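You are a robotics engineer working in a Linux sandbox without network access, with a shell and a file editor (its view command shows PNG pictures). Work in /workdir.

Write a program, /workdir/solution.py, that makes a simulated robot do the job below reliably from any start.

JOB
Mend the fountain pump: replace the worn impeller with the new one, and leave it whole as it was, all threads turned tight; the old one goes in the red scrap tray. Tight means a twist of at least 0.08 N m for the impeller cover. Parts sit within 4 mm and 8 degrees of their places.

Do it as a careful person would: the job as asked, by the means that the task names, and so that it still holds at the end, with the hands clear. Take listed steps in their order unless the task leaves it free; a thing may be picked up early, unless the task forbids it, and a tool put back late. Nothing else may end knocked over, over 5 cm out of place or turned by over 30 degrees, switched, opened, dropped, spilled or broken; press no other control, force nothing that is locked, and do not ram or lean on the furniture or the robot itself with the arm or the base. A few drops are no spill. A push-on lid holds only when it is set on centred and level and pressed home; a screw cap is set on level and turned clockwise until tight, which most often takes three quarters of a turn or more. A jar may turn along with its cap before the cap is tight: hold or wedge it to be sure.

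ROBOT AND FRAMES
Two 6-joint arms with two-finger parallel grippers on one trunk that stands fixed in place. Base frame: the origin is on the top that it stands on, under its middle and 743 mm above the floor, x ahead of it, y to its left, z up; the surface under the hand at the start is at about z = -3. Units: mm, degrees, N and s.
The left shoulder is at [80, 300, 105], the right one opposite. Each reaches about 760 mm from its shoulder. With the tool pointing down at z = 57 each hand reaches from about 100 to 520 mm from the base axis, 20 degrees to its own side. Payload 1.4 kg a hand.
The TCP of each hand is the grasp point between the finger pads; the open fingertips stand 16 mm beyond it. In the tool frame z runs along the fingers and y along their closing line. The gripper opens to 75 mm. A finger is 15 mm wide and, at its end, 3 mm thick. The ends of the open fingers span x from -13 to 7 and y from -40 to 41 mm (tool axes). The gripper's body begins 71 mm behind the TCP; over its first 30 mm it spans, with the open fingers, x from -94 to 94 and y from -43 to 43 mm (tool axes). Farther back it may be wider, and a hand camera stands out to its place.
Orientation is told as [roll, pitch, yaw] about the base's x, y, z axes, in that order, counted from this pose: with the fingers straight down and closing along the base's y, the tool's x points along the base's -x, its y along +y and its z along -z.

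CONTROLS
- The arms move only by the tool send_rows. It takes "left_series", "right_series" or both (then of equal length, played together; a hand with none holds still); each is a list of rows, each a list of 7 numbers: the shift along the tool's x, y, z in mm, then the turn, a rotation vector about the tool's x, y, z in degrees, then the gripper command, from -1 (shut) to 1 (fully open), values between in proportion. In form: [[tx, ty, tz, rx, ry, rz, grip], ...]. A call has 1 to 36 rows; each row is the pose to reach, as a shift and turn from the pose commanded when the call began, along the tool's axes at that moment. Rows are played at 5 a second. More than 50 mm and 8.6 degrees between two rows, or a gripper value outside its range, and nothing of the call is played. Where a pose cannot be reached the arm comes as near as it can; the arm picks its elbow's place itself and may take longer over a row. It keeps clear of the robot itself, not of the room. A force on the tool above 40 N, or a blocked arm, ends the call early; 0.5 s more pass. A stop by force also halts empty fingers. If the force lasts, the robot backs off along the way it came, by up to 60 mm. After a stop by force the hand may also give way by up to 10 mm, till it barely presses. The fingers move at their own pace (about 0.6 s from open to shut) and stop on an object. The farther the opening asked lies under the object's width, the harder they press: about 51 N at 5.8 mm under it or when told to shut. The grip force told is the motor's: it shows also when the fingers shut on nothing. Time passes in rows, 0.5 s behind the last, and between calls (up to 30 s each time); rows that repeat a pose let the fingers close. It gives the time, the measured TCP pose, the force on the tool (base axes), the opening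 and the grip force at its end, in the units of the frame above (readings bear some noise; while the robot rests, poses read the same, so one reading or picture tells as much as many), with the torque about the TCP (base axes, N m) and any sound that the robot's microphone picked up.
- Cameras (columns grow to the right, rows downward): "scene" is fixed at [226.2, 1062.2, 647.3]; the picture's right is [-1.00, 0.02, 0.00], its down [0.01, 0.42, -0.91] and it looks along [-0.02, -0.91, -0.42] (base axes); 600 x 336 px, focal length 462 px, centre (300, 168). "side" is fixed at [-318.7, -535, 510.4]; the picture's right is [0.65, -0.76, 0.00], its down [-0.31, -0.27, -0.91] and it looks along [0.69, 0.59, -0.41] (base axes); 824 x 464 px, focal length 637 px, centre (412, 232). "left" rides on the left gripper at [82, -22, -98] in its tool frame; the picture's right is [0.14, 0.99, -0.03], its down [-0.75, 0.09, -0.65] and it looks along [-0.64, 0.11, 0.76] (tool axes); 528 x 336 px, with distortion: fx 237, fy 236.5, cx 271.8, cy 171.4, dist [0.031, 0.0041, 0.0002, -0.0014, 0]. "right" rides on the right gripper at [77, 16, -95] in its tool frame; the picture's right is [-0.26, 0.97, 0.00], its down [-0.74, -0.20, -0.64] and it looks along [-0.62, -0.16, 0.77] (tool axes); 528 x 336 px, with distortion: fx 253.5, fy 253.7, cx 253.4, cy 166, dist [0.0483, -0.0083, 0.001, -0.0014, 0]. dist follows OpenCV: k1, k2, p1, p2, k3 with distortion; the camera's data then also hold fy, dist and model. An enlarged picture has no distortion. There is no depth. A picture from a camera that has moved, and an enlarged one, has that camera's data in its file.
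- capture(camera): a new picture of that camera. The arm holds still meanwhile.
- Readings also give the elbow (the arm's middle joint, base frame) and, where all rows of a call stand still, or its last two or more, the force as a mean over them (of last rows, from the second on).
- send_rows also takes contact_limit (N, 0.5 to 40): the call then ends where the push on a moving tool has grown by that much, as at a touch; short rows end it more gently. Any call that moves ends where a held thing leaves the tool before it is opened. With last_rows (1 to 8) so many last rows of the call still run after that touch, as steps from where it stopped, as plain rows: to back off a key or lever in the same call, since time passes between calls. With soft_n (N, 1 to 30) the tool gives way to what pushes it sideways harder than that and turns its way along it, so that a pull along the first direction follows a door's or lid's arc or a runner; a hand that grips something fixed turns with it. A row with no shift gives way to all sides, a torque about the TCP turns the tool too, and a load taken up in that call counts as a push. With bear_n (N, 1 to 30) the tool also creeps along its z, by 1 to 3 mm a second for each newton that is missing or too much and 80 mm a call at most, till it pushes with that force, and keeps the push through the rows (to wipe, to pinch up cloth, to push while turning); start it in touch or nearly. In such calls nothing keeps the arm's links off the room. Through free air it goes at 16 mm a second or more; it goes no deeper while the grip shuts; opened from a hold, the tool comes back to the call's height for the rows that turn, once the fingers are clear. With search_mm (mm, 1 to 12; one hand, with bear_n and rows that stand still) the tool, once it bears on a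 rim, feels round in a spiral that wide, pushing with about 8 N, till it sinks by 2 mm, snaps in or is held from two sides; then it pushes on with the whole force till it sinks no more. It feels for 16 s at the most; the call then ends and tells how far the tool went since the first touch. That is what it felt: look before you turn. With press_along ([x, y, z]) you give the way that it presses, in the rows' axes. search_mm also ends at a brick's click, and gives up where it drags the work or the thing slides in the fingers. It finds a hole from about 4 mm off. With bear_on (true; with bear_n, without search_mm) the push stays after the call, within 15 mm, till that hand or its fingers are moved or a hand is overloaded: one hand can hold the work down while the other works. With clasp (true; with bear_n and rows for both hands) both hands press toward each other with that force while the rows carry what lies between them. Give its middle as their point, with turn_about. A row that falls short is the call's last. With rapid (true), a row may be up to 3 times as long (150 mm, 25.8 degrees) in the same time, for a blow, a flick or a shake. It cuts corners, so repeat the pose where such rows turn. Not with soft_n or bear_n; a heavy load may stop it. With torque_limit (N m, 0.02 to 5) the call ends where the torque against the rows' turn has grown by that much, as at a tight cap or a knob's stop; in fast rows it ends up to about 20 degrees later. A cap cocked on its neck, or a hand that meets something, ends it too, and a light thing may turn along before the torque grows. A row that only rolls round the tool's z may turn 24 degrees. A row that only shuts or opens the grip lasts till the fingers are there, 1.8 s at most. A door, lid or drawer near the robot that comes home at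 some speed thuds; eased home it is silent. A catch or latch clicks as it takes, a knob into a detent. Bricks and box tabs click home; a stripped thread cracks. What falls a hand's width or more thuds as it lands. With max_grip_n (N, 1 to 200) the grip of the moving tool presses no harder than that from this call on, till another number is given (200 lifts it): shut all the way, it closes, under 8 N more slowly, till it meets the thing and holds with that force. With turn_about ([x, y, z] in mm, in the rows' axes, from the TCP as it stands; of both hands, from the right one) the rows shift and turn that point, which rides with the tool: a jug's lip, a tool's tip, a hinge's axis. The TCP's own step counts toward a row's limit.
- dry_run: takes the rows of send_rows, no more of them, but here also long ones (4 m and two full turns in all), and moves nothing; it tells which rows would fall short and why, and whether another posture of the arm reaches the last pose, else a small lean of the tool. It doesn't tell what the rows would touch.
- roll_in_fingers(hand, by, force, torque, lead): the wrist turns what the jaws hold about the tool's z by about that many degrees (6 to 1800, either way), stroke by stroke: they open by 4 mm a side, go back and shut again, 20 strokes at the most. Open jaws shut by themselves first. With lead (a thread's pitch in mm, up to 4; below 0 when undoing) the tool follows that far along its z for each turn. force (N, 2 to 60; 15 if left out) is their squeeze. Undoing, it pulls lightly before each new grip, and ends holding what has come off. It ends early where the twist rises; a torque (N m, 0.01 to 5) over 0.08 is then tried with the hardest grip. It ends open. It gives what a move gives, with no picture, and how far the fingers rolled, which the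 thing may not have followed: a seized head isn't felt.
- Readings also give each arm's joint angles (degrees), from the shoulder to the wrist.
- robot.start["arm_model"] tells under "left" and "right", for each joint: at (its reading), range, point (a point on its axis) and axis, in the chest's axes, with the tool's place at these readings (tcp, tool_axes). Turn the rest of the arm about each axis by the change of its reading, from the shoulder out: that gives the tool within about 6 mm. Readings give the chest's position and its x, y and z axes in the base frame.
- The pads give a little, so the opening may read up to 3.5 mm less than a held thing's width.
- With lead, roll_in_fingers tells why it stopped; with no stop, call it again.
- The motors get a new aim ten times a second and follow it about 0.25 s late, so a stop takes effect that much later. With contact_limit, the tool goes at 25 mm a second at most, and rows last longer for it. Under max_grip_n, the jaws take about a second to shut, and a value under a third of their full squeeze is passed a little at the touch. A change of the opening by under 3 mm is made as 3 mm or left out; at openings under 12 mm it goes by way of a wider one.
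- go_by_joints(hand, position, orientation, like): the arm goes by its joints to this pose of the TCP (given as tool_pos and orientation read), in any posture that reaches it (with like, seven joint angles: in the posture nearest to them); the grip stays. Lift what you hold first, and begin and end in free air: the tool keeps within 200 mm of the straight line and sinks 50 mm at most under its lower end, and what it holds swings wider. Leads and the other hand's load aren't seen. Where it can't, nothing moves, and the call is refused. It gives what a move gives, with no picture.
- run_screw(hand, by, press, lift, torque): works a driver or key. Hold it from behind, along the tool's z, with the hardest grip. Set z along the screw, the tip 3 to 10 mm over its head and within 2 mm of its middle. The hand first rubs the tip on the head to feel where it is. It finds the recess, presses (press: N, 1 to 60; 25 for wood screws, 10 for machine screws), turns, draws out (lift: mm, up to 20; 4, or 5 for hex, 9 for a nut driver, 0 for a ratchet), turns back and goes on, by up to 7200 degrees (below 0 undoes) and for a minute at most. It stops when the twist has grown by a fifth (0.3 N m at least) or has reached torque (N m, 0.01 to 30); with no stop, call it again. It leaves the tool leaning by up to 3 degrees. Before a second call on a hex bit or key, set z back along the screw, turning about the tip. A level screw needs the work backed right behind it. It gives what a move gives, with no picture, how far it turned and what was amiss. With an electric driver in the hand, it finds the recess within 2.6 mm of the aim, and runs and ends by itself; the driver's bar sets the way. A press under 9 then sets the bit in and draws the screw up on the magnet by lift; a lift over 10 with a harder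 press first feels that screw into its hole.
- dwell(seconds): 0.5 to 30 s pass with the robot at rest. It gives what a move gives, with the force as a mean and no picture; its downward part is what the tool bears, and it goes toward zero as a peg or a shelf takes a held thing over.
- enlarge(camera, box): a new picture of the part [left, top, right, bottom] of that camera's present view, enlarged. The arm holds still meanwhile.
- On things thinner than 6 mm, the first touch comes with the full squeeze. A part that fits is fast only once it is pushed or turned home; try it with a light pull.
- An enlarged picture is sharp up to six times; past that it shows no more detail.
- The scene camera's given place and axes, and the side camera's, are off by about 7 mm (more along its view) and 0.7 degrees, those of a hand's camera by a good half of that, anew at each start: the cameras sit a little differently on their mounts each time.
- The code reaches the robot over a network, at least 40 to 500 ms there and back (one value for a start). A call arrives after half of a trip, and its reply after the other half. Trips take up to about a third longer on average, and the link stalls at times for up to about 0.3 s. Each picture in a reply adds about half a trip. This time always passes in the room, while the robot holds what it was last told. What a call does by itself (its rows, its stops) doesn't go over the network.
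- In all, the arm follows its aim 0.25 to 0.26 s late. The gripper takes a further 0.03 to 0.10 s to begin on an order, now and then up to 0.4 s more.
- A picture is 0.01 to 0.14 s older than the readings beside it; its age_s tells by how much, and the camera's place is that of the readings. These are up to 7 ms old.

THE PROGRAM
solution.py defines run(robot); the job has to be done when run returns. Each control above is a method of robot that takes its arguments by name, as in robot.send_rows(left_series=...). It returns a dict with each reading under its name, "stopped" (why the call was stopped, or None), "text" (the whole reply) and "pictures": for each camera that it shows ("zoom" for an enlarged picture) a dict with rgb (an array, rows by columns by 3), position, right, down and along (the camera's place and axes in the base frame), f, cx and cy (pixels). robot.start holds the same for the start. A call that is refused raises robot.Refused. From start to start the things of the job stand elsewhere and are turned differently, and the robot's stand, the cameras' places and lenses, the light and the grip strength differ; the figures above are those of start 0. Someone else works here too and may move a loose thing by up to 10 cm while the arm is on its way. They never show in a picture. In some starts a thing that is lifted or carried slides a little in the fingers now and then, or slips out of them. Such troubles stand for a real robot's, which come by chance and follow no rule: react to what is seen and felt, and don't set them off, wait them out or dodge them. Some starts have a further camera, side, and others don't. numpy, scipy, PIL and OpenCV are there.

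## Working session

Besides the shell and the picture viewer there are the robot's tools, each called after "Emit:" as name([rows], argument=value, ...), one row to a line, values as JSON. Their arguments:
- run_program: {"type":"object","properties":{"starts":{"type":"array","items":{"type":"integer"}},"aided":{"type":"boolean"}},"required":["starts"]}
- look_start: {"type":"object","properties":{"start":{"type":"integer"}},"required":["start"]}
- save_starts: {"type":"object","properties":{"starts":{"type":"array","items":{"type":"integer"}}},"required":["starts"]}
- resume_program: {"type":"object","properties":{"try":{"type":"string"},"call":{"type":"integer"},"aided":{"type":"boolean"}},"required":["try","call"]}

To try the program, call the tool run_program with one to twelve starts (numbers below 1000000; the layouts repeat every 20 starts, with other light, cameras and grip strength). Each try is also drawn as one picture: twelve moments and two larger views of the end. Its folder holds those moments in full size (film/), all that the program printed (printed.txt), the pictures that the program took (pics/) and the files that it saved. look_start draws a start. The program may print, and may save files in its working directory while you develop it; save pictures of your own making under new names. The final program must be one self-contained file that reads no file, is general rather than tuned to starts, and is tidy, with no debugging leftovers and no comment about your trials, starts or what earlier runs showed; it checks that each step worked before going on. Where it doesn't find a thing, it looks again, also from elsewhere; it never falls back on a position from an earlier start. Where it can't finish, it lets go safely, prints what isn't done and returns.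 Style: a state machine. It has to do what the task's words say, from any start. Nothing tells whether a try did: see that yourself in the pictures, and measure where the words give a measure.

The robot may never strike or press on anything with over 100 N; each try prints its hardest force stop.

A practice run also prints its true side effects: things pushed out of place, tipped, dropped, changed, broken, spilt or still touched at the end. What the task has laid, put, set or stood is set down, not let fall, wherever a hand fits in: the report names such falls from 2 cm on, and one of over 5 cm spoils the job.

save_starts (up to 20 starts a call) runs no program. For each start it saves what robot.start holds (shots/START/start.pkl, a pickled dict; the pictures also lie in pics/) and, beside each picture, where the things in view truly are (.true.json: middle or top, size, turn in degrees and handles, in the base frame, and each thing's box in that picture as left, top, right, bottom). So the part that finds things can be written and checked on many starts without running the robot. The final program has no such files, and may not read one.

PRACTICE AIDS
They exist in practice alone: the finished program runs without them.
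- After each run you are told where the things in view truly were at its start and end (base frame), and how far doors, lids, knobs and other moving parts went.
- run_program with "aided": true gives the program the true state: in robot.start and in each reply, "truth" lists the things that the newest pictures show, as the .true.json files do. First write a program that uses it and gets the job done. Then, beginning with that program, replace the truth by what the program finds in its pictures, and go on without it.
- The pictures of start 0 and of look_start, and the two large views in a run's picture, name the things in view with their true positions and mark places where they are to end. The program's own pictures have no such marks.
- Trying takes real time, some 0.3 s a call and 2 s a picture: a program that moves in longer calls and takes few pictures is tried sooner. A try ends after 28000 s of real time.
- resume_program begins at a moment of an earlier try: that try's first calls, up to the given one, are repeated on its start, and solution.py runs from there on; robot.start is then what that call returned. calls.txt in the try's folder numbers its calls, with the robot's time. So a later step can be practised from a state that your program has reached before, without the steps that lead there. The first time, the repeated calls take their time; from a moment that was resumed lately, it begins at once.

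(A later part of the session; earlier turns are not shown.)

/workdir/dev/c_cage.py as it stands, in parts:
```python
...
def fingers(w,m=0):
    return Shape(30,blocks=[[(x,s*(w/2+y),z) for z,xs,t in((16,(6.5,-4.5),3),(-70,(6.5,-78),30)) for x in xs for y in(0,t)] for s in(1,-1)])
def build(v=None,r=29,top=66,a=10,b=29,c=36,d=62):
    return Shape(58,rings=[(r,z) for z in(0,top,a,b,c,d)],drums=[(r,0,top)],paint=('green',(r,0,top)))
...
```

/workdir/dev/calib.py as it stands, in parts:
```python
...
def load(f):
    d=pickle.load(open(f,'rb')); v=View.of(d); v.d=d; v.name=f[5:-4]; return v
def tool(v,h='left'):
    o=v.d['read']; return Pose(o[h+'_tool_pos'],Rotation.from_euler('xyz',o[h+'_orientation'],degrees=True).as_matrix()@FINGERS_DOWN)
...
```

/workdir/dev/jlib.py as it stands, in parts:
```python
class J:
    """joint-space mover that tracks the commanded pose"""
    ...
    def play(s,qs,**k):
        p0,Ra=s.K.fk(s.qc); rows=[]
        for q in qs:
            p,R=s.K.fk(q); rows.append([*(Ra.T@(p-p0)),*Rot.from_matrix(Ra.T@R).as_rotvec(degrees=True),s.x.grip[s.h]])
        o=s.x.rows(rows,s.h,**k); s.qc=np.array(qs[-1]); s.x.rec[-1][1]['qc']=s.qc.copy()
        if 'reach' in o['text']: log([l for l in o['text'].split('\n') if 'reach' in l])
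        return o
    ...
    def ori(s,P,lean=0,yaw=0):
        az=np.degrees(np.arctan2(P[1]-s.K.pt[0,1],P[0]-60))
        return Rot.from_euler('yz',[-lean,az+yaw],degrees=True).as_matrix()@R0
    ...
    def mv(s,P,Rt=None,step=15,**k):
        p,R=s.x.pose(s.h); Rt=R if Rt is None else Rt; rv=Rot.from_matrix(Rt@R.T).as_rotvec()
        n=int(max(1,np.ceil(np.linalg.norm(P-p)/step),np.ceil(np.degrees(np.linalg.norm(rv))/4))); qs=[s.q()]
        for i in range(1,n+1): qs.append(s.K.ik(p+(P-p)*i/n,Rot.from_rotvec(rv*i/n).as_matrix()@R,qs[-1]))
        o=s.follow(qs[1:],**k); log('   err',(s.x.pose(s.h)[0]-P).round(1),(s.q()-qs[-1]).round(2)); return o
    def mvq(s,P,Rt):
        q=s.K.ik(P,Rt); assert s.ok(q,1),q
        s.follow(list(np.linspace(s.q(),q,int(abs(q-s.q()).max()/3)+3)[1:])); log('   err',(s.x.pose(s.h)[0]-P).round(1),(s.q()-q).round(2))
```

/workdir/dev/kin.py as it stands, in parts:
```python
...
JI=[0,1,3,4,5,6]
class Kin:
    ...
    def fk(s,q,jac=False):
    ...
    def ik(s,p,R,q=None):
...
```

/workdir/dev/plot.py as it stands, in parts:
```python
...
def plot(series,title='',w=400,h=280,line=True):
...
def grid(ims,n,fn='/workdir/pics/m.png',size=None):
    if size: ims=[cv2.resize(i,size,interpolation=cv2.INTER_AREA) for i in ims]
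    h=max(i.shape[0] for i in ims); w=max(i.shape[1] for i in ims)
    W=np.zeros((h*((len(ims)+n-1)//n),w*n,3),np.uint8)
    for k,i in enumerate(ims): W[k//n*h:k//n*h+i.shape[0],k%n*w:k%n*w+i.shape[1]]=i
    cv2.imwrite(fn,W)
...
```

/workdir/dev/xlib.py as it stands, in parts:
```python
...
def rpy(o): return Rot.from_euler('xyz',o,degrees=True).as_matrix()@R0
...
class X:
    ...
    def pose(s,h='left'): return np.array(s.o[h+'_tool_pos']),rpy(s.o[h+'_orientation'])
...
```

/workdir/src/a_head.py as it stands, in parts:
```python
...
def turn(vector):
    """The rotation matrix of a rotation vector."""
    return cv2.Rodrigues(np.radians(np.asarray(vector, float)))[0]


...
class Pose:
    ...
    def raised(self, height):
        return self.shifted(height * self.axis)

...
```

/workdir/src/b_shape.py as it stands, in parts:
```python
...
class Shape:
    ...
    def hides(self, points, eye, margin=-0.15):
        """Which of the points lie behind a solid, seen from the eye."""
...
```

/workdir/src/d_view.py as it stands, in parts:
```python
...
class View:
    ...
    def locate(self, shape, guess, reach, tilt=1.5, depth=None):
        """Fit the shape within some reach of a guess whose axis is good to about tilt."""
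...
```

View /workdir/pics/m.png

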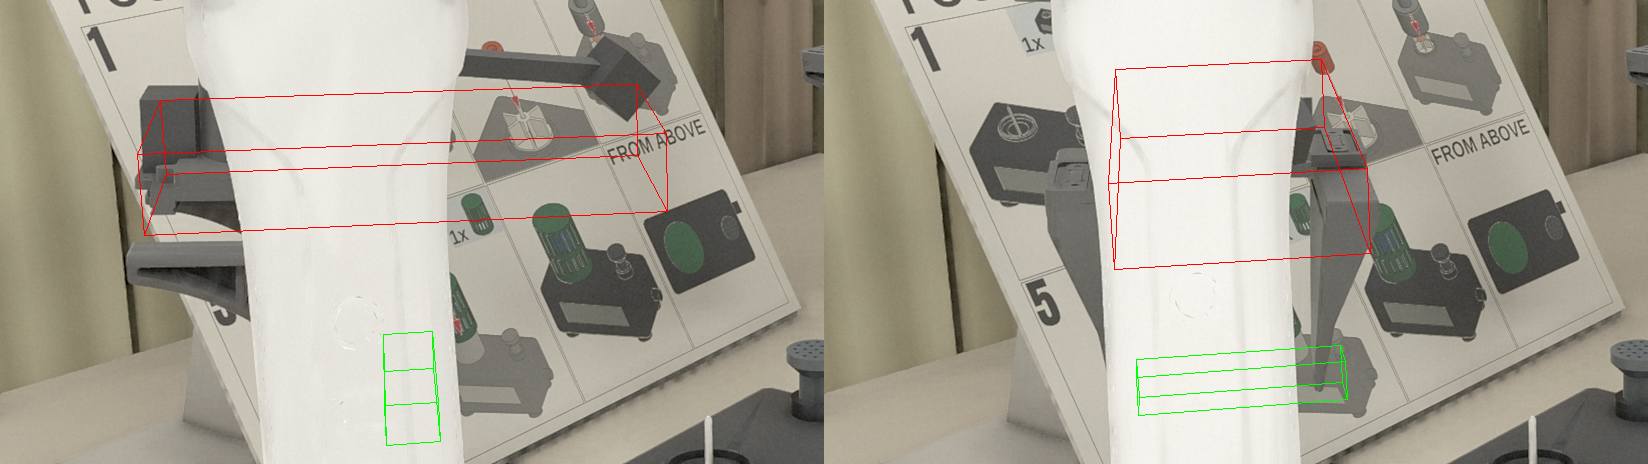

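```bash
cd /workdir && cat dev/e7.py; cat > dev/c_kin.py <<'E'
from c_cage import *
from kin import Kin,JI
import os
D={}
if os.path.exists('/tmp/kin.pkl'): D=pickle.load(open('/tmp/kin.pkl','rb'))
else:
  sh=build(None,29,66.8,11.9,29.8,36.9,63.3)
  for f in sorted(glob.glob('runs/013*/c_*.pkl'),key=lambda f:(f.split('/')[1],pickle.load(open(f,'rb'))['read']['t'])):
    v=load(f); v.h=f.split('/')[-1].split('_')[1]; t=v.d['T']['strainer cage']; v.true=Pose([*t['centre'][:2],t['foot_top_z'][0]])
    ti=tool(v,v.h).inverse; F=fingers(75); v.blind=lambda P,ti=ti,v=v:F.hides(ti.at(P),ti.at(v.camera.p),3)
    fit=v.locate(sh,v.true,25,4,30)
    run=f.split('/')[1]; st=pickle.load(open(f'runs/{run}/rec.pkl','rb'))[0][1]; K=Kin(st,v.h); T=tool(v,v.h)
    q=K.ik(T.p,T.R,np.array(v.d['read'][v.h+'_joint angles'])[JI]); loc=ti@fit.pose.raised(45)
    D.setdefault((run,v.h),[K,v.true.p+[0,0,45],ti.at(v.camera.p),[]])[3].append((q,loc.p,loc.axis,fit.quality,f.split('/')[-1]))
  pickle.dump(D,open('/tmp/kin.pkl','wb'))
for key,(K,true,cam,obs) in D.items():
    def pred(x,o):
        p,R=K.fk(o[0]+x[:6]); M=turn(x[6:9]); return p+R@(cam+x[9:12]+M@(o[1]-cam)*(1+x[12]/100)),np.degrees(R@M@o[2])[:2]
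    sg=np.array([1,1,1,2,2,2,.7,.7,.7,3,3,3,1])
    def res(x,obs):
        return np.r_[np.concatenate([np.r_[(p-true-x[13:])/1,a/.5] for p,a in(pred(x,o) for o in obs)]),x[:13]/sg]
    x=least_squares(res,np.zeros(16),args=(obs,),loss='soft_l1').x
    print(key,len(obs),x); E=np.array([np.r_[p-true-x[13:],a] for p,a in(pred(x,o) for o in obs)]); E0=np.array([np.r_[p-true,a] for p,a in(pred(0*x,o) for o in obs)])
    print('    rms',E.std(0),'raw',E0.mean(0),E0.std(0))
    if key==('013_start4','left'):
        for o,e in zip(obs,E): print(o[4],round(o[3],2),e)
E
python3 dev/c_kin.py
```

```text
def zh(x,name,P,r,h):
    p,R=x.pose(h); m=x.mounts[h]; d=R.T@(P-p)-m[0]; d=m[1].T@d; k=m[2]/d[2]; u=m[3]+k*d[:2]; r=np.array(r)*[1,1]
    return x.snap(name,cam=h,box=np.clip([*(u-k*r),*(u+k*r)],0,[528,336,528,336]))
def run(robot):
    x=X(robot); x.cams=robot.start['pictures']; x.mounts={}
    c=np.array(x.T['strainer cage']['centre'])
    for h in('left','right'):
        k=x.cams[h]; p,R=x.pose(h); x.mounts[h]=(R.T@(k['position']-p),R.T@np.array([k['right'],k['down'],k['along']]).T,k['f'],np.array([k['cx'],k['cy']]))
    for h,sg in(('left',1),('right',-1)):
        j=J(x,h)
        P0=np.array([250,340*sg,150.]); j.mv(P0,rpy([0,0,0]))
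        zh(x,f'f75_{h}',P0-[0,0,5],(50,25),h)
        if h=='left' and x.cams['scene']['position'][2]<500:
            x.zoomat('s_f0','scene',P0+[30,0,45],75); x.zoomat('s_g0','scene',P0+[0,37,0],30)
            j.mv(P0,rpy([0,0,-90])); x.zoomat('s_f90','scene',P0+[0,0,45],75); j.mv(P0,rpy([0,0,0]))
        x.setgrip(-.4,h); zh(x,f'f20_{h}',P0-[0,0,5],(30,20),h); x.setgrip(1,h)
        P=np.array([280,295*sg,200.]); j.mvq(P,j.ori(P,20))
        for dz,lean,yaw in [(75,30,0),(75,20,0),(75,20,45),(75,20,-45),(65,10,0),(60,0,90),(60,0,0),(60,0,-90),(75,21,0),(25,20,0),(75,19,0)]:
            P=c+[0,0,dz]; R=j.ori(P,lean,yaw)
            if dz>60: P=P+25*R[:,0]*[1,1,0]
            if dz<50: P=P+70*R[:,0]*[1,1,0]
            if j.ok(j.K.ik(P,R)):
                j.mvq(P,R); zh(x,f'c_{h}_{dz}_{lean}_{yaw}',c,60,h)
        P=np.array([280,295*sg,200.]); j.mvq(P,j.ori(P,20))
    x.done()
('013_start13', 'left') 10 [-0.   -0.09  0.3  -0.61  0.68  0.19  0.18 -0.43  0.19  0.39 -2.19  3.08  0.09  3.77  0.64  1.85]
    rms [0.56 0.6  0.31 0.15 0.17] raw [ 1.45  2.63  4.57  0.91 -0.16] [1.82 1.53 0.6  0.29 0.3 ]
('013_start13', 'right') 8 [ 0.    0.29  1.02  1.51  0.86 -1.96  0.4  -0.19 -0.55 -3.57  2.23 -0.4  -0.01 -4.33 -2.56 -1.36]
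    rms [0.57 0.55 0.52 0.13 0.05] raw [-1.25  5.87  5.79  0.07 -3.27] [1.83 1.67 1.11 0.25 0.45]
('013_start17', 'left') 11 [ 0.   -0.11 -0.07  0.25  0.97  2.87  0.48 -0.29  0.03  2.96 -3.44 -2.19 -0.55  2.15 -1.54  2.68]
    rms [0.63 0.46 0.37 0.19 0.11] raw [ 5.34 -3.47 -0.5   0.12 -0.16] [3.03 3.98 0.7  0.65 0.59]
('013_start17', 'right') 8 [  0.14   1.29   2.63   0.14   1.75  -1.51   0.14  -0.23  -0.13  -0.49  -0.25   4.72   0.02  -7.4    4.68 -10.72]
    rms [0.79 1.58 2.08 0.45 1.65] raw [-9.1  16.3  16.47  0.39 -3.89] [1.98 1.96 2.12 0.48 1.64]
('013_start2', 'left') 10 [ -0.35  -2.39  -0.47   7.88   0.76  -0.33   0.63   0.69  -0.15  -1.58   2.32  -1.02  -1.04 -28.76   8.01  21.05]
    rms [ 4.78  2.21 10.16  2.05  1.22] raw [ -1.68 -20.09   8.03  -3.19   3.29] [ 6.9   4.31 12.1   1.95  1.55]
('013_start2', 'right') 5 [-0.02  0.05  0.7  -2.4   0.58  1.58  0.07 -0.17  0.15 -0.51 -0.02 -0.1  -0.4  13.68  2.69  1.54]
    rms [1.21 1.53 0.41 0.16 0.14] raw [ 6.8  -3.43  1.21  1.02  1.52] [1.01 2.37 0.65 0.19 0.15]
('013_start27', 'left') 11 [  0.01   0.29   0.5    2.21  -0.82  -0.36   0.     0.39   0.12   3.13  -0.92  -2.2   -0.68 -10.1   -2.47   2.36]
    rms [0.86 0.75 0.65 0.24 0.23] raw [  4.65 -12.4    6.61  -2.71   1.95] [2.6  3.18 3.08 0.33 0.38]
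('013_start27', 'right') 8 [ 0.    0.54  1.32  0.52 -1.64 -2.86  0.39  0.12 -0.05 -1.32 -1.7   0.13  0.05 -7.62  4.26 -1.19]
    rms [0.53 0.63 0.54 0.15 0.3 ] raw [-1.76  8.99 10.3  -1.54 -1.9 ] [0.77 2.19 1.33 0.45 0.53]
('013_start4', 'left') 11 [ 0.01  0.08 -0.56 -2.32  1.77 -1.98  0.19 -0.19  0.13 -2.2   0.71 -2.38 -0.18 15.62  5.27  1.1 ]
    rms [0.63 0.51 0.25 0.14 0.14] raw [-1.5  10.9  -6.74  3.55 -0.53] [1.74 2.07 2.79 0.32 0.28]
c_left_75_30_0.pkl 0.54 [ 0.53 -1.25 -0.21 -0.22  0.28]
c_left_75_20_0.pkl 0.75 [-0.1   0.06  0.09  0.04 -0.12]
c_left_75_20_45.pkl 0.67 [ 0.03 -0.08  0.25 -0.12 -0.08]
c_left_75_20_-45.pkl 0.62 [ 0.37  0.34 -0.31  0.05  0.17]
c_left_65_10_0.pkl 0.69 [-0.51 -0.   -0.06 -0.05 -0.13]
c_left_60_0_90.pkl 0.75 [ 0.12  0.73 -0.11  0.19  0.03]
c_left_60_0_0.pkl 0.76 [-1.59 -0.09  0.34  0.25 -0.12]
c_left_60_0_-90.pkl 0.74 [ 0.18 -0.19  0.5  -0.1   0.2 ]
c_left_75_21_0.pkl 0.75 [ 0.89  0.58 -0.18  0.09  0.14]
c_left_25_20_0.pkl 0.64 [ 0.08  0.12 -0.08 -0.05  0.07]
c_left_75_19_0.pkl 0.76 [-0.56 -0.49 -0.18  0.19 -0.05]
('013_start4', 'right') 7 [-0.   -0.08  0.16 -1.48  0.44 -3.9   0.13 -0.01 -0.53  1.4   2.3  -1.32 -0.28  8.58 -1.42 -0.69]
    rms [0.46 0.57 0.39 0.12 0.09] raw [ 4.29 -5.25 -3.57  2.49  0.1 ] [2.19 1.22 0.63 0.48 0.55]
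```

```bash
cd /workdir
cat > /tmp/a.py <<'E'
import sys; sys.path.insert(0,'/workdir/dev')
from c_cage import *
from kin import Kin,JI
D=pickle.load(open('/tmp/kin.pkl','rb'))
for key in [('013_start2','left'),('013_start17','right')]:
    K,true,cam,obs=D[key]
    for o in obs:
        p,R=K.fk(o[0]); print(key,o[4],round(o[3],2),p+R@o[1]-true,np.degrees(R@o[2])[:2])
X=[];Y=[]
st=pickle.load(open('shots/8/start.pkl','rb')); K=Kin(st,'left')
for r in ('008','009','011','012'):
    for tag,o in pickle.load(open(f'runs/{r}_start8/rec.pkl','rb')):
        if 'qc' in o:
            R=Rotation.from_euler('xyz',o['left_orientation'],degrees=True).as_matrix()@FINGERS_DOWN
            q=K.ik(np.array(o['left_tool_pos']),R,np.array(o['left_joint angles'])[JI]); p,R,Jm=K.fk(q,True)
            X.append(o['qc']-q); Y.append(-(Jm[:3].T@o['left_wrist_force']*180/np.pi/1000+Jm[3:].T@o['left_wrist_torque']))
X=np.array(X);Y=np.array(Y)
print([np.polyfit(X[:,i],Y[:,i],1) for i in range(6)])
grid([plot([(X[:,i],Y[:,i])],f'j{i}',line=False) for i in range(6)],3)
E
python3 /tmp/a.py
```

```text
('013_start2', 'left') c_left_75_30_0.pkl 0.57 [  1.78 -23.25  16.03] [-4.44  3.88]
('013_start2', 'left') c_left_75_20_0.pkl 0.76 [  0.44 -21.52  12.86] [-4.83  4.58]
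('013_start2', 'left') c_left_75_20_45.pkl 0.39 [ -1.05 -23.83  11.86] [-3.79  3.29]
('013_start2', 'left') c_left_75_20_-45.pkl 0.76 [  1.38 -18.61  11.2 ] [-5.2  4.6]
('013_start2', 'left') c_left_65_10_0.pkl 0.41 [  3.42 -25.42 -25.46] [0.6  0.51]
('013_start2', 'left') c_left_60_0_90.pkl 0.48 [  2.6  -13.87   2.18] [-3.75  0.85]
('013_start2', 'left') c_left_60_0_-90.pkl 0.8 [ -5.89 -21.49   5.62] [-3.53  5.23]
('013_start2', 'left') c_left_75_21_0.pkl 0.55 [  2.27 -21.74  13.68] [-2.73  3.32]
('013_start2', 'left') c_left_25_20_0.pkl 0.42 [-20.94 -10.82  19.85] [0.35 2.17]
('013_start2', 'left') c_left_75_19_0.pkl 0.76 [ -0.81 -20.34  12.51] [-4.59  4.48]
('013_start17', 'right') c_right_75_30_0.pkl 0.66 [-10.9   14.82  19.86] [ 0.04 -4.68]
('013_start17', 'right') c_right_75_20_0.pkl 0.69 [-9.48 15.35 17.37] [ 0.21 -4.69]
('013_start17', 'right') c_right_75_20_45.pkl 0.69 [-7.55 13.72 16.31] [-0.04 -4.34]
('013_start17', 'right') c_right_75_20_-45.pkl 0.68 [-12.    17.88  15.77] [ 0.23 -4.9 ]
('013_start17', 'right') c_right_65_10_0.pkl 0.69 [-9.11 15.75 15.04] [ 0.24 -4.73]
('013_start17', 'right') c_right_75_21_0.pkl 0.68 [-9.24 15.23 18.63] [ 0.1  -4.87]
('013_start17', 'right') c_right_25_20_0.pkl 0.47 [-4.99 17.4  16.37] [1.48 0.21]
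('013_start17', 'right') c_right_75_19_0.pkl 0.53 [-9.5  20.29 12.4 ] [ 0.83 -3.15]
[array([0.93, 0.08]), array([-0.07, -0.19]), array([ 2.01, -0.08]), array([ 0.07, -0.07]), array([0.15, 0.04]), array([ 0.05, -0.03])]
```

View /workdir/pics/m.png

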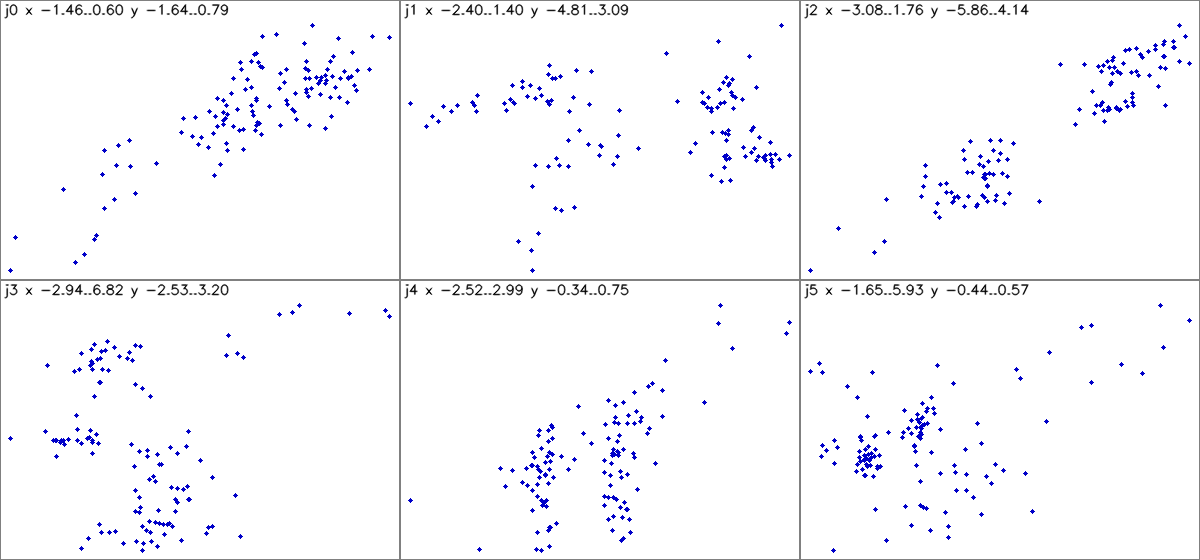

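```bash
cd /workdir && cat > dev/e9.py <<'E'
def run(robot):
    x=X(robot); rng=np.random.default_rng(1); out=[]
    for h,sg in(('left',1),('right',-1)):
        j=J(x,h); j.mv(np.array([250,340*sg,150.]),rpy([0,0,0]))
        P=np.array([290,560*sg,120.]); j.mvq(P,j.ori(P,15))
        for k in range(44):
            q=j.q(); j.play([q]); q=j.q(); d=np.zeros(6); s=np.where(rng.random(6)<.3,-1,1)*np.sign(j.K.ik(P,j.ori(P,15))-q)
            for i in ((1,3,4) if k%3 else (0,2,5)): d[i]=s[i]*rng.uniform(*( (.7,3.5) if i in(1,2) else (.2,1.8)))
            j.play([q+d,q+d]); q2=j.q(); out.append((h,d,q2-q))
    pickle.dump(out,open('out.pkl','wb'))
E
cat dev/xlib.py dev/kin.py dev/jlib.py dev/e9.py > solution.py
```

```text
(no output)
```

Emit:
run_program(starts=[2,8,17], aided=true)

```text
start 2: the program ran to its end; ended at 166 s after 180 calls; force stops 0; side effects: none; picture: runs/014_start2/film.png
truly, at the start (base frame, mm): new impeller middle [231.0, 218.0, 22.0], turned -69.0 degrees; foam ring middle [337.0, 92.0, 111.0], turned -105.0 degrees; impeller cover middle [337.0, 92.0, 91.0], turned -105.0 degrees; strainer cage middle [337.0, 92.0, 97.0], turned -105.0 degrees; scrap tray middle [301.0, -212.0, 11.0], turned -106.0 degrees; pump leaflet middle [549.0, 91.0, 129.0], turned -86.0 degrees; pump motor middle [328.0, 58.0, 45.0], turned -105.0 degrees
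truly, at the end (base frame, mm): new impeller middle [231.0, 218.0, 22.0], turned -69.0 degrees; foam ring middle [337.0, 92.0, 111.0], turned -105.0 degrees; impeller cover middle [337.0, 92.0, 91.0], turned -105.0 degrees; strainer cage middle [337.0, 92.0, 97.0], turned -105.0 degrees; scrap tray middle [301.0, -212.0, 11.0], turned -106.0 degrees

start 8: the program ran to its end; ended at 164 s after 180 calls; force stops 0; side effects: none; picture: runs/014_start8/film.png
truly, at the start (base frame, mm): new impeller middle [240.0, 138.0, 21.0], turned -1.0 degrees; foam ring middle [297.0, 3.0, 110.0], turned -77.0 degrees; impeller cover middle [297.0, 3.0, 91.0], turned -77.0 degrees; strainer cage middle [297.0, 3.0, 97.0], turned -77.0 degrees; red scrap tray top [348.0, -252.0, 0.0], turned -86.0 degrees; scrap tray middle [348.0, -252.0, 10.0], turned -86.0 degrees; pump motor middle [305.0, -31.0, 44.0], turned -77.0 degrees; pump leaflet middle [600.0, -62.0, 129.0], turned -76.0 degrees
truly, at the end (base frame, mm): new impeller middle [240.0, 138.0, 21.0], turned -1.0 degrees; foam ring middle [297.0, 3.0, 110.0], turned -77.0 degrees; impeller cover middle [297.0, 3.0, 91.0], turned -77.0 degrees; strainer cage middle [297.0, 3.0, 97.0], turned -77.0 degrees; red scrap tray top [348.0, -252.0, 0.0], turned -86.0 degrees; scrap tray middle [348.0, -252.0, 10.0], turned -86.0 degrees

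start 17: the program ran to its end; ended at 171 s after 180 calls; force stops 0; side effects: none; picture: runs/014_start17/film.png
truly, at the start (base frame, mm): new impeller middle [237.0, 222.0, 25.0], turned -70.0 degrees; foam ring middle [245.0, 82.0, 114.0], turned -86.0 degrees; impeller cover middle [245.0, 82.0, 95.0], turned -86.0 degrees; strainer cage middle [245.0, 82.0, 101.0], turned -86.0 degrees; red scrap tray top [289.0, -247.0, 4.0], turned -100.0 degrees; scrap tray middle [289.0, -247.0, 14.0], turned -100.0 degrees; pump motor middle [248.0, 46.0, 48.0], turned -86.0 degrees; pump leaflet middle [540.0, 84.0, 132.0], turned -72.0 degrees
truly, at the end (base frame, mm): new impeller middle [237.0, 222.0, 25.0], turned -70.0 degrees; foam ring middle [245.0, 82.0, 114.0], turned -86.0 degrees; impeller cover middle [245.0, 82.0, 95.0], turned -86.0 degrees; strainer cage middle [245.0, 82.0, 101.0], turned -86.0 degrees; red scrap tray top [289.0, -247.0, 4.0], turned -100.0 degrees; scrap tray middle [289.0, -247.0, 14.0], turned -100.0 degrees
```

```bash
cd /workdir && cat > /tmp/a.py <<'E'
import sys,glob,pickle; sys.path.insert(0,'/workdir/dev')
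from plot import *
S=[[] for i in range(6)]
for f in sorted(glob.glob('runs/014*/out.pkl')):
    o=pickle.load(open(f,'rb'))
    for h in('left','right'):
        d=np.array([a[1] for a in o if a[0]==h]); m=np.array([a[2] for a in o if a[0]==h])
        for i in range(6):
            k=d[:,i]!=0; S[i].append((d[k,i],(d-m)[k,i]))
grid([plot(S[i],f'j{i} step vs shortfall',500,380,line=False) for i in range(6)],3)
E
python3 /tmp/a.py
```

```text
(no output)
```

View /workdir/pics/m.png

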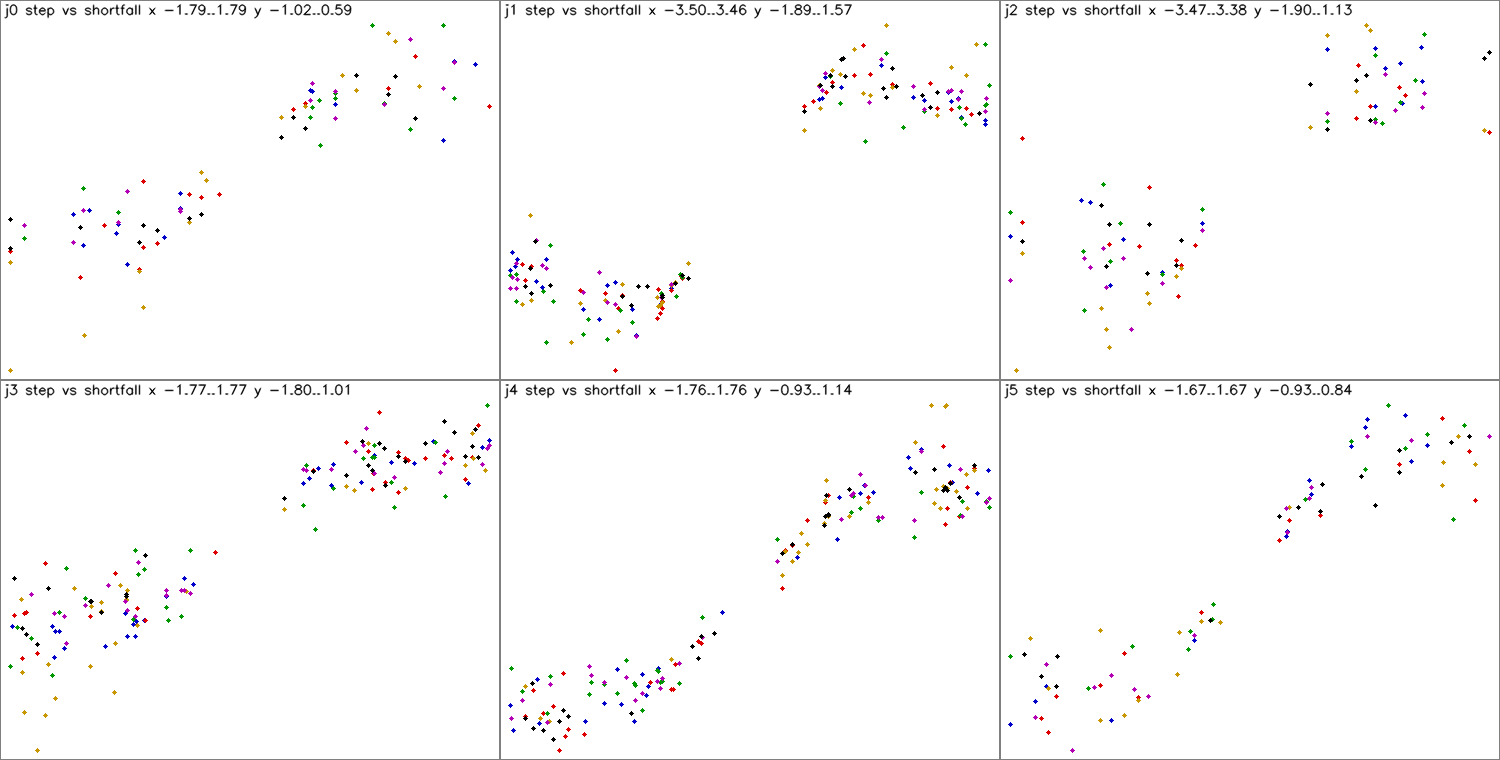

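```bash
cd /workdir && cat > /tmp/a.py <<'E'
import sys,glob,pickle; sys.path.insert(0,'/workdir/dev')
from plot import *
S=[[] for i in range(6)]; D=[.3,.95,.7,.6,.6,.5]; Z=[]
for f in sorted(glob.glob('runs/014*/out.pkl')):
    o=pickle.load(open(f,'rb'))
    for h in('left','right'):
        d=np.array([a[1] for a in o if a[0]==h]); m=np.array([a[2] for a in o if a[0]==h])
        for i in range(6):
            k=(abs(d[:,i])>D[i]+.1)&(abs(m[:,i])>.15); S[i].append((np.nonzero(k)[0],(d-m-np.sign(d)*D)[k,i]))
        print([m[d[:,i]==0,i].std().round(2) for i in range(6)])
grid([plot(S[i],f'j{i} time vs residual',500,330) for i in range(6)],3)
E
python3 /tmp/a.py; sed -n 5,9p runs/014_start8/calls.txt | cut -c1-400
```

```text
[np.float64(0.07), np.float64(0.06), np.float64(0.07), np.float64(0.06), np.float64(0.04), np.float64(0.06)]
[np.float64(0.07), np.float64(0.05), np.float64(0.12), np.float64(0.07), np.float64(0.07), np.float64(0.05)]
[np.float64(0.07), np.float64(0.08), np.float64(0.25), np.float64(0.09), np.float64(0.06), np.float64(0.06)]
[np.float64(0.06), np.float64(0.05), np.float64(0.07), np.float64(0.44), np.float64(0.38), np.float64(0.06)]
[np.float64(0.06), np.float64(0.03), np.float64(0.09), np.float64(0.06), np.float64(0.05), np.float64(0.04)]
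[np.float64(0.06), np.float64(0.07), np.float64(0.07), np.float64(0.07), np.float64(0.04), np.float64(0.06)]
5 8.7 s send_rows
6 9.7 s send_rows
7 10.4 s send_rows
8 11.4 s send_rows
9 12.1 s send_rows
```

View /workdir/pics/m.png

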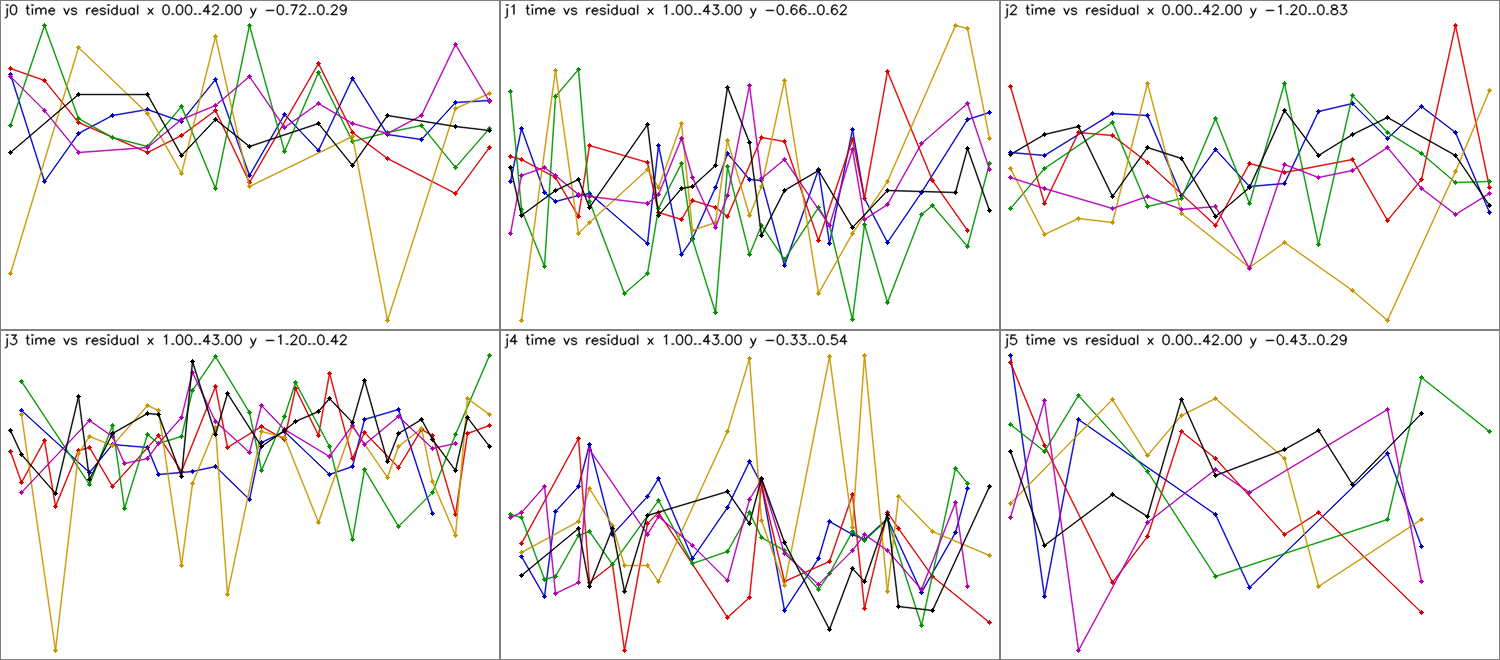

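```bash
cd /workdir && ls runs/014_start8/film | head -40; python3 - <<'E'
import pickle,numpy as np
r=pickle.load(open('runs/014_start8/rec.pkl','rb'))
for tag,o in r[92:125]: print(o['right_tool_pos'],o['right_orientation'],o['right_wrist_force'])
E
```

```text
00_0s.png
01_17s.png
02_27s.png
03_42s.png
04_58s.png
05_68s.png
06_84s.png
07_95s.png
08_112s.png
09_132s.png
10_147s.png
11_164s.pngTraceback (most recent call last):
  File "<stdin>", line 2, in <module>
FileNotFoundError: [Errno 2] No such file or directory: 'runs/014_start8/rec.pkl'
```

View /workdir/runs/014_start8/film.png

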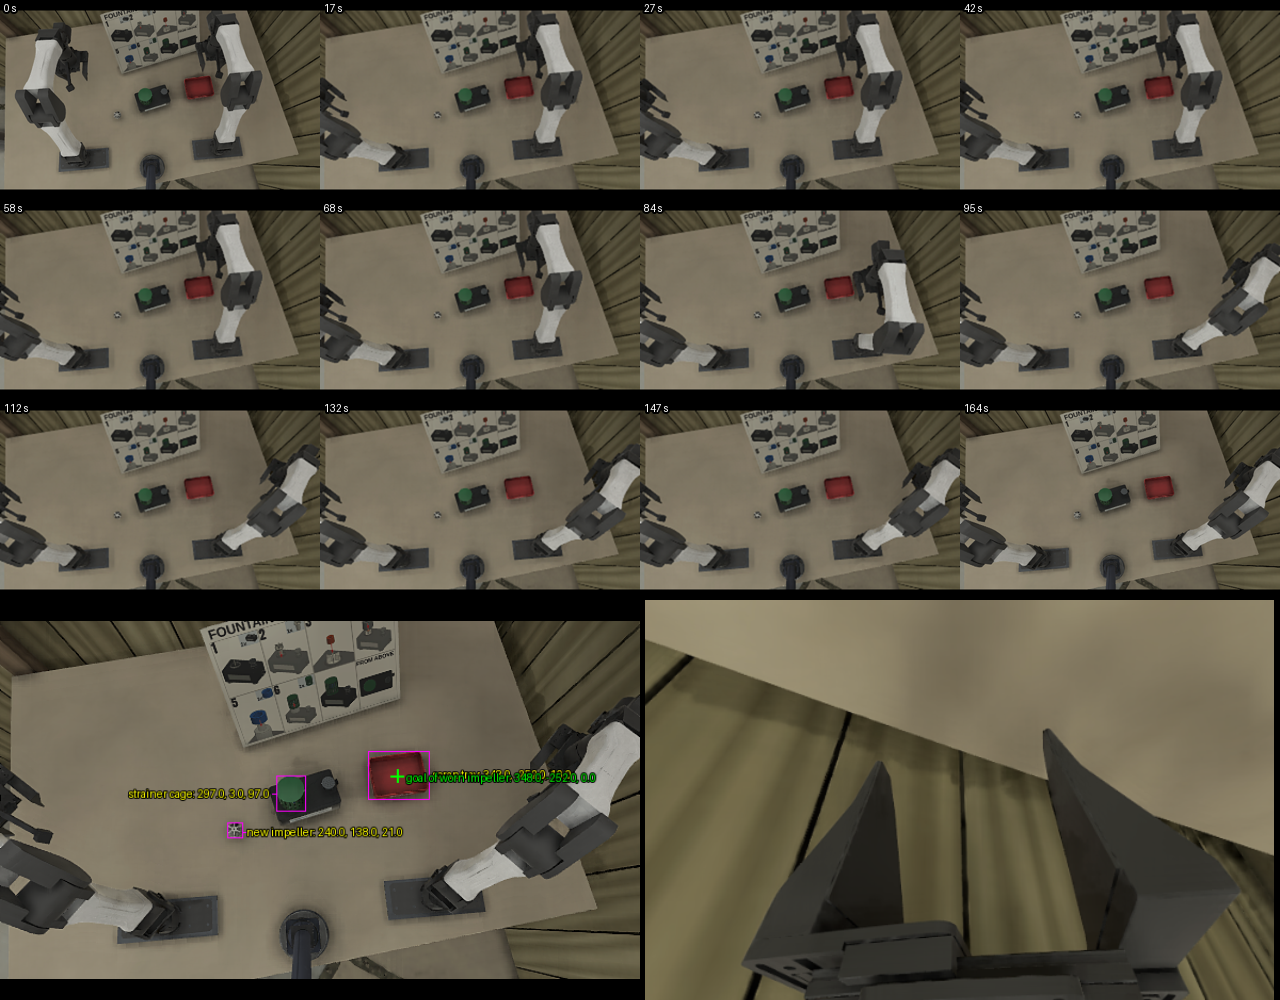

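```bash
cd /workdir
cat > /tmp/a.py <<'E'
import sys; sys.path.insert(0,'/workdir/dev')
from calib import *
from kin import Kin,JI
st=pickle.load(open('shots/8/start.pkl','rb')); K=Kin(st,'left'); kp=np.array([1.4]*3+[.175]*3)
for r in (270,330,400):
  for lean in (0,15,25):
    R=turn([0,-lean,0])@FINGERS_DOWN; q=K.ik(np.array([60+r,300,118.]),R); J=K.fk(q,True)[2]
    dq=np.linalg.solve(J,[0,0,10,0,0,0]); Js=np.vstack([J[:3]*180/np.pi/1000,J[3:]])
    ff=Js.T@[0,0,10,0,0,0]/kp
    C=(J/kp)@Js.T
    print(r,lean,q.round(),'dq',dq[1:4],'clamped',np.linalg.solve(Js.T,kp*dq)[[0,2,4]],'pinned',np.linalg.solve(C[:3,:3],[0,0,10])[[0,2]],'ff',ff[1:4],'jump',(J@ff)[[0,2,4]])
E
python3 /tmp/a.py; grep -n "" runs/008_start8/log.txt | cut -c1-220 | head -40
```

```text
270 0 [ 0.  9. 96. 75. 90.  0.] dq [-0.06 -2.2   2.26] clamped [13.61 13.38  3.08] pinned [0.47 6.75] ff [-1.79 -1.49  2.52] jump [-4.54 15.12 -0.75]
270 15 [  0.  -5. 110.  60.  90.   0.] dq [-0.06 -2.22  2.28] clamped [10.38 13.63  3.19] pinned [-1.28  6.7 ] ff [-1.79 -1.94 -1.12] jump [12.84 17.38 -4.85]
270 25 [  0. -14. 119.  50.  90.   0.] dq [-0.06 -2.23  2.29] clamped [ 8.42 13.73  3.24] pinned [-2.5   6.67] ff [-1.79 -2.24 -3.52] jump [23.64 23.85 -7.55]
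330 0 [ 0. 23. 79. 78. 90.  0.] dq [ 0.09 -2.4   2.31] clamped [20.95 15.77  4.74] pinned [0.42 5.29] ff [-2.21 -1.49  2.52] jump [-5.08 19.31 -1.18]
330 15 [ 0.  8. 97. 60. 90.  0.] dq [-0.04 -2.22  2.27] clamped [13.69 13.66  4.  ] pinned [-0.99  5.22] ff [-2.21 -1.94 -1.12] jump [12.68 21.58 -5.28]
330 25 [  0.  -1. 108.  48.  90.   0.] dq [-0.13 -2.15  2.28] clamped [10.57 12.93  3.69] pinned [-1.96  5.24] ff [-2.21 -2.24 -3.52] jump [23.84 28.01 -7.97]
400 0 [ 0. 43. 48. 90. 90.  0.] dq [ 0.91 -3.91  3.  ] clamped [73.63 42.21 16.36] pinned [0.44 4.12] ff [-2.71 -1.44  2.52] jump [-6.63 24.98 -1.63]
400 15 [ 0. 24. 76. 65. 90.  0.] dq [ 0.15 -2.5   2.34] clamped [23.08 16.97  6.36] pinned [-0.71  3.93] ff [-2.71 -1.94 -1.12] jump [11.86 27.57 -5.77]
400 25 [ 0. 15. 91. 50. 90.  0.] dq [-0.05 -2.2   2.26] clamped [15.24 13.42  4.83] pinned [-1.46  3.94] ff [-2.71 -2.24 -3.52] jump [23.41 34.06 -8.48]
1:   err [-0.3  0.4  0.8] [-0.11 -0.19 -0.01  0.01 -0.07 -0.2 ]
2:   err [-2.2 -0.5 -0.7] [ 0.25  0.03  0.07  0.18 -0.09  0.17]
3:   err [-0.8  2.  -4.4] [-0.04  0.56  0.12  0.41  0.13 -0.01]
4:4  t 10.8 p [290.9, 2.3, 123.1] o [-2.0, -20.7, -50.5] F [5.4, -5.6, 3.0] M [-0.01, 0.24, -0.07] w 57.2 24.1  
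5:   err [-0.1 -0.2 -6.1] [ 0.1   0.37  0.85 -0.84  0.12 -0.08]
6:5 3 t 11.8 p [289.8, 1.4, 123.4] o [-2.1, -20.7, -50.8] F [0.8, -0.1, -6.0] M [-0.08, 0.06, 0.05] w 57.2 24.5  
7:   err [ 1.   0.9 -9.1] [-0.19  0.38  1.5  -1.4   0.05  0.03]
8:6 6 t 13.0 p [291.0, 2.7, 123.4] o [-2.2, -20.6, -50.4] F [-4.4, 5.0, -12.5] M [-0.14, -0.07, -0.03] w 57.2 24.7  
9:   err [ -0.3  -0.3 -12.7] [ 0.09  0.38  2.33 -2.22  0.05  0.01]
10:7 10 t 14.2 p [289.7, 1.6, 123.8] o [-2.2, -20.6, -50.7] F [-4.4, 6.1, -14.5] M [-0.17, -0.13, 0.12] w 57.2 24.1  
11:   err [-0.6  0.2 -0.2] [ 0.03 -0.29  0.46 -0.28 -0.03  0.05]
12:8 75 t 17.9 p [290.5, 4.6, 201.2] o [-2.3, -21.2, -50.6] F [-5.8, 6.0, -5.8] M [-0.05, -0.09, 0.11] w 57.2 24.4  ['heard: pop']
13:   err [1.5 0.4 0.6] [ 0.15  0.18 -0.26 -0.12  0.04 -0.28]
14:   err [-4.4 -1.6 -1.7] [ 0.01  0.12  0.08  0.99  0.15 -0.23]
15:   err [-1.1 -0.7 -0.8] [-0.08  0.21 -0.07  0.35 -0.2  -0.12]
16:11 3 t 27.6 p [298.8, 412.1, 62.7] o [-2.4, -20.6, 27.3] F [-1.0, 0.9, 3.5] M [0.04, 0.11, -0.06] w 57.2 24.0  
17:   err [-1.4  0.3 -0.9] [-0.1   0.07  0.1   0.12  0.13 -0.05]
18:12 0 t 28.4 p [298.6, 413.0, 59.6] o [-2.1, -20.8, 27.4] F [-0.1, 2.5, 2.6] M [-0.08, 0.06, -0.09] w 57.2 23.8  
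19:   err [-1.  -0.7 -0.7] [ 0.02 -0.06  0.18  0.06 -0.03  0.06]
20:13 -3 t 29.2 p [299.1, 411.9, 56.8] o [-2.3, -20.9, 27.4] F [-0.3, 0.3, 3.4] M [0.03, 0.1, -0.03] w 57.2 24.4  
21:   err [-0.5 -0.1  1. ] [ 0.13  0.   -0.28  0.46  0.27  0.07]
22:14 -6 t 30.0 p [299.7, 412.5, 55.5] o [-2.0, -20.9, 27.3] F [-1.0, 1.2, 5.6] M [-0.1, 0.1, 0.03] w 57.2 23.7  
23:   err [3.6 1.  0.3] [ 0.14  0.04  0.05 -0.9  -0.06 -0.01]
24:   err [-0.7  1.2 -1.7] [ 0.01 -0.42  0.91 -0.52  0.17  0.31]
25:19 7 t 40.1 p [289.9, 4.4, 169.8] o [-2.2, -21.1, -50.3] F [-3.8, 6.5, -4.6] M [0.07, 0.07, -0.09] w 75.0 0.0  
26:[('strainer cag', [304.0, 412.0, 30.0], 0, 1.0)]
27:   err [-1.   1.3 -2.1] [-0.02  0.35 -0.09  0.52 -0.03  0.1 ]
28:22 8 t 41.5 p [289.0, 3.2, 134.4] o [-2.3, -20.3, -50.5] F [5.3, -4.2, 2.7] M [0.04, 0.03, 0.04] w 75.0 0.1  
29:[]
30:   err [0.6 2.7 1.2] [-0.2  -0.27  0.11  0.18  0.19  0.63]
31:25 9 t 48.8 p [291.4, 6.4, 154.7] o [1.4, -1.7, -150.6] F [-3.9, 7.6, -4.9] M [-0.04, 0.02, 0.06] w 75.0 0.0  
32:[]
33:   err [-0.7 -0.6 -0.9] [ 0.04  0.28 -0.22  0.2  -0.21 -0.13]
34:28 10 t 51.2 p [289.2, 0.9, 94.6] o [1.2, -2.1, -151.6] F [1.0, -0.1, 2.8] M [0.12, -0.03, 0.07] w 75.0 0.0  
35:[]
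36:31 11 t 53.4 p [290.3, -1.5, 93.4] o [1.8, -2.1, -151.8] F [2.7, -3.1, 3.2] M [0.06, 0.07, 0.03] w 47.2 29.3  
37:[('foam ring', [297.0, 3.0, 110.0], 0, -77.0), ('impeller cov', [297.0, 3.0, 91.0], 0, -77.0)]
38:   err [ 1.6 -0.7 -2.1] [-0.15  0.19  0.21 -0.35 -0.03 -1.42]
39:34 u-90 t 54.7 p [291.5, 0.8, 93.5] o [1.1, -2.1, -142.7] F [-3.7, 7.5, -4.9] M [-0.16, 0.11, -0.2] w 47.2 29.8  
40:[('foam ring', [297.0, 3.0, 110.0], 0, -68.0), ('impeller cov', [297.0, 3.0, 91.0], 0, -68.0), ('pump motor', [305.0, -31.0, 44.0], 0, -77.0)]
```

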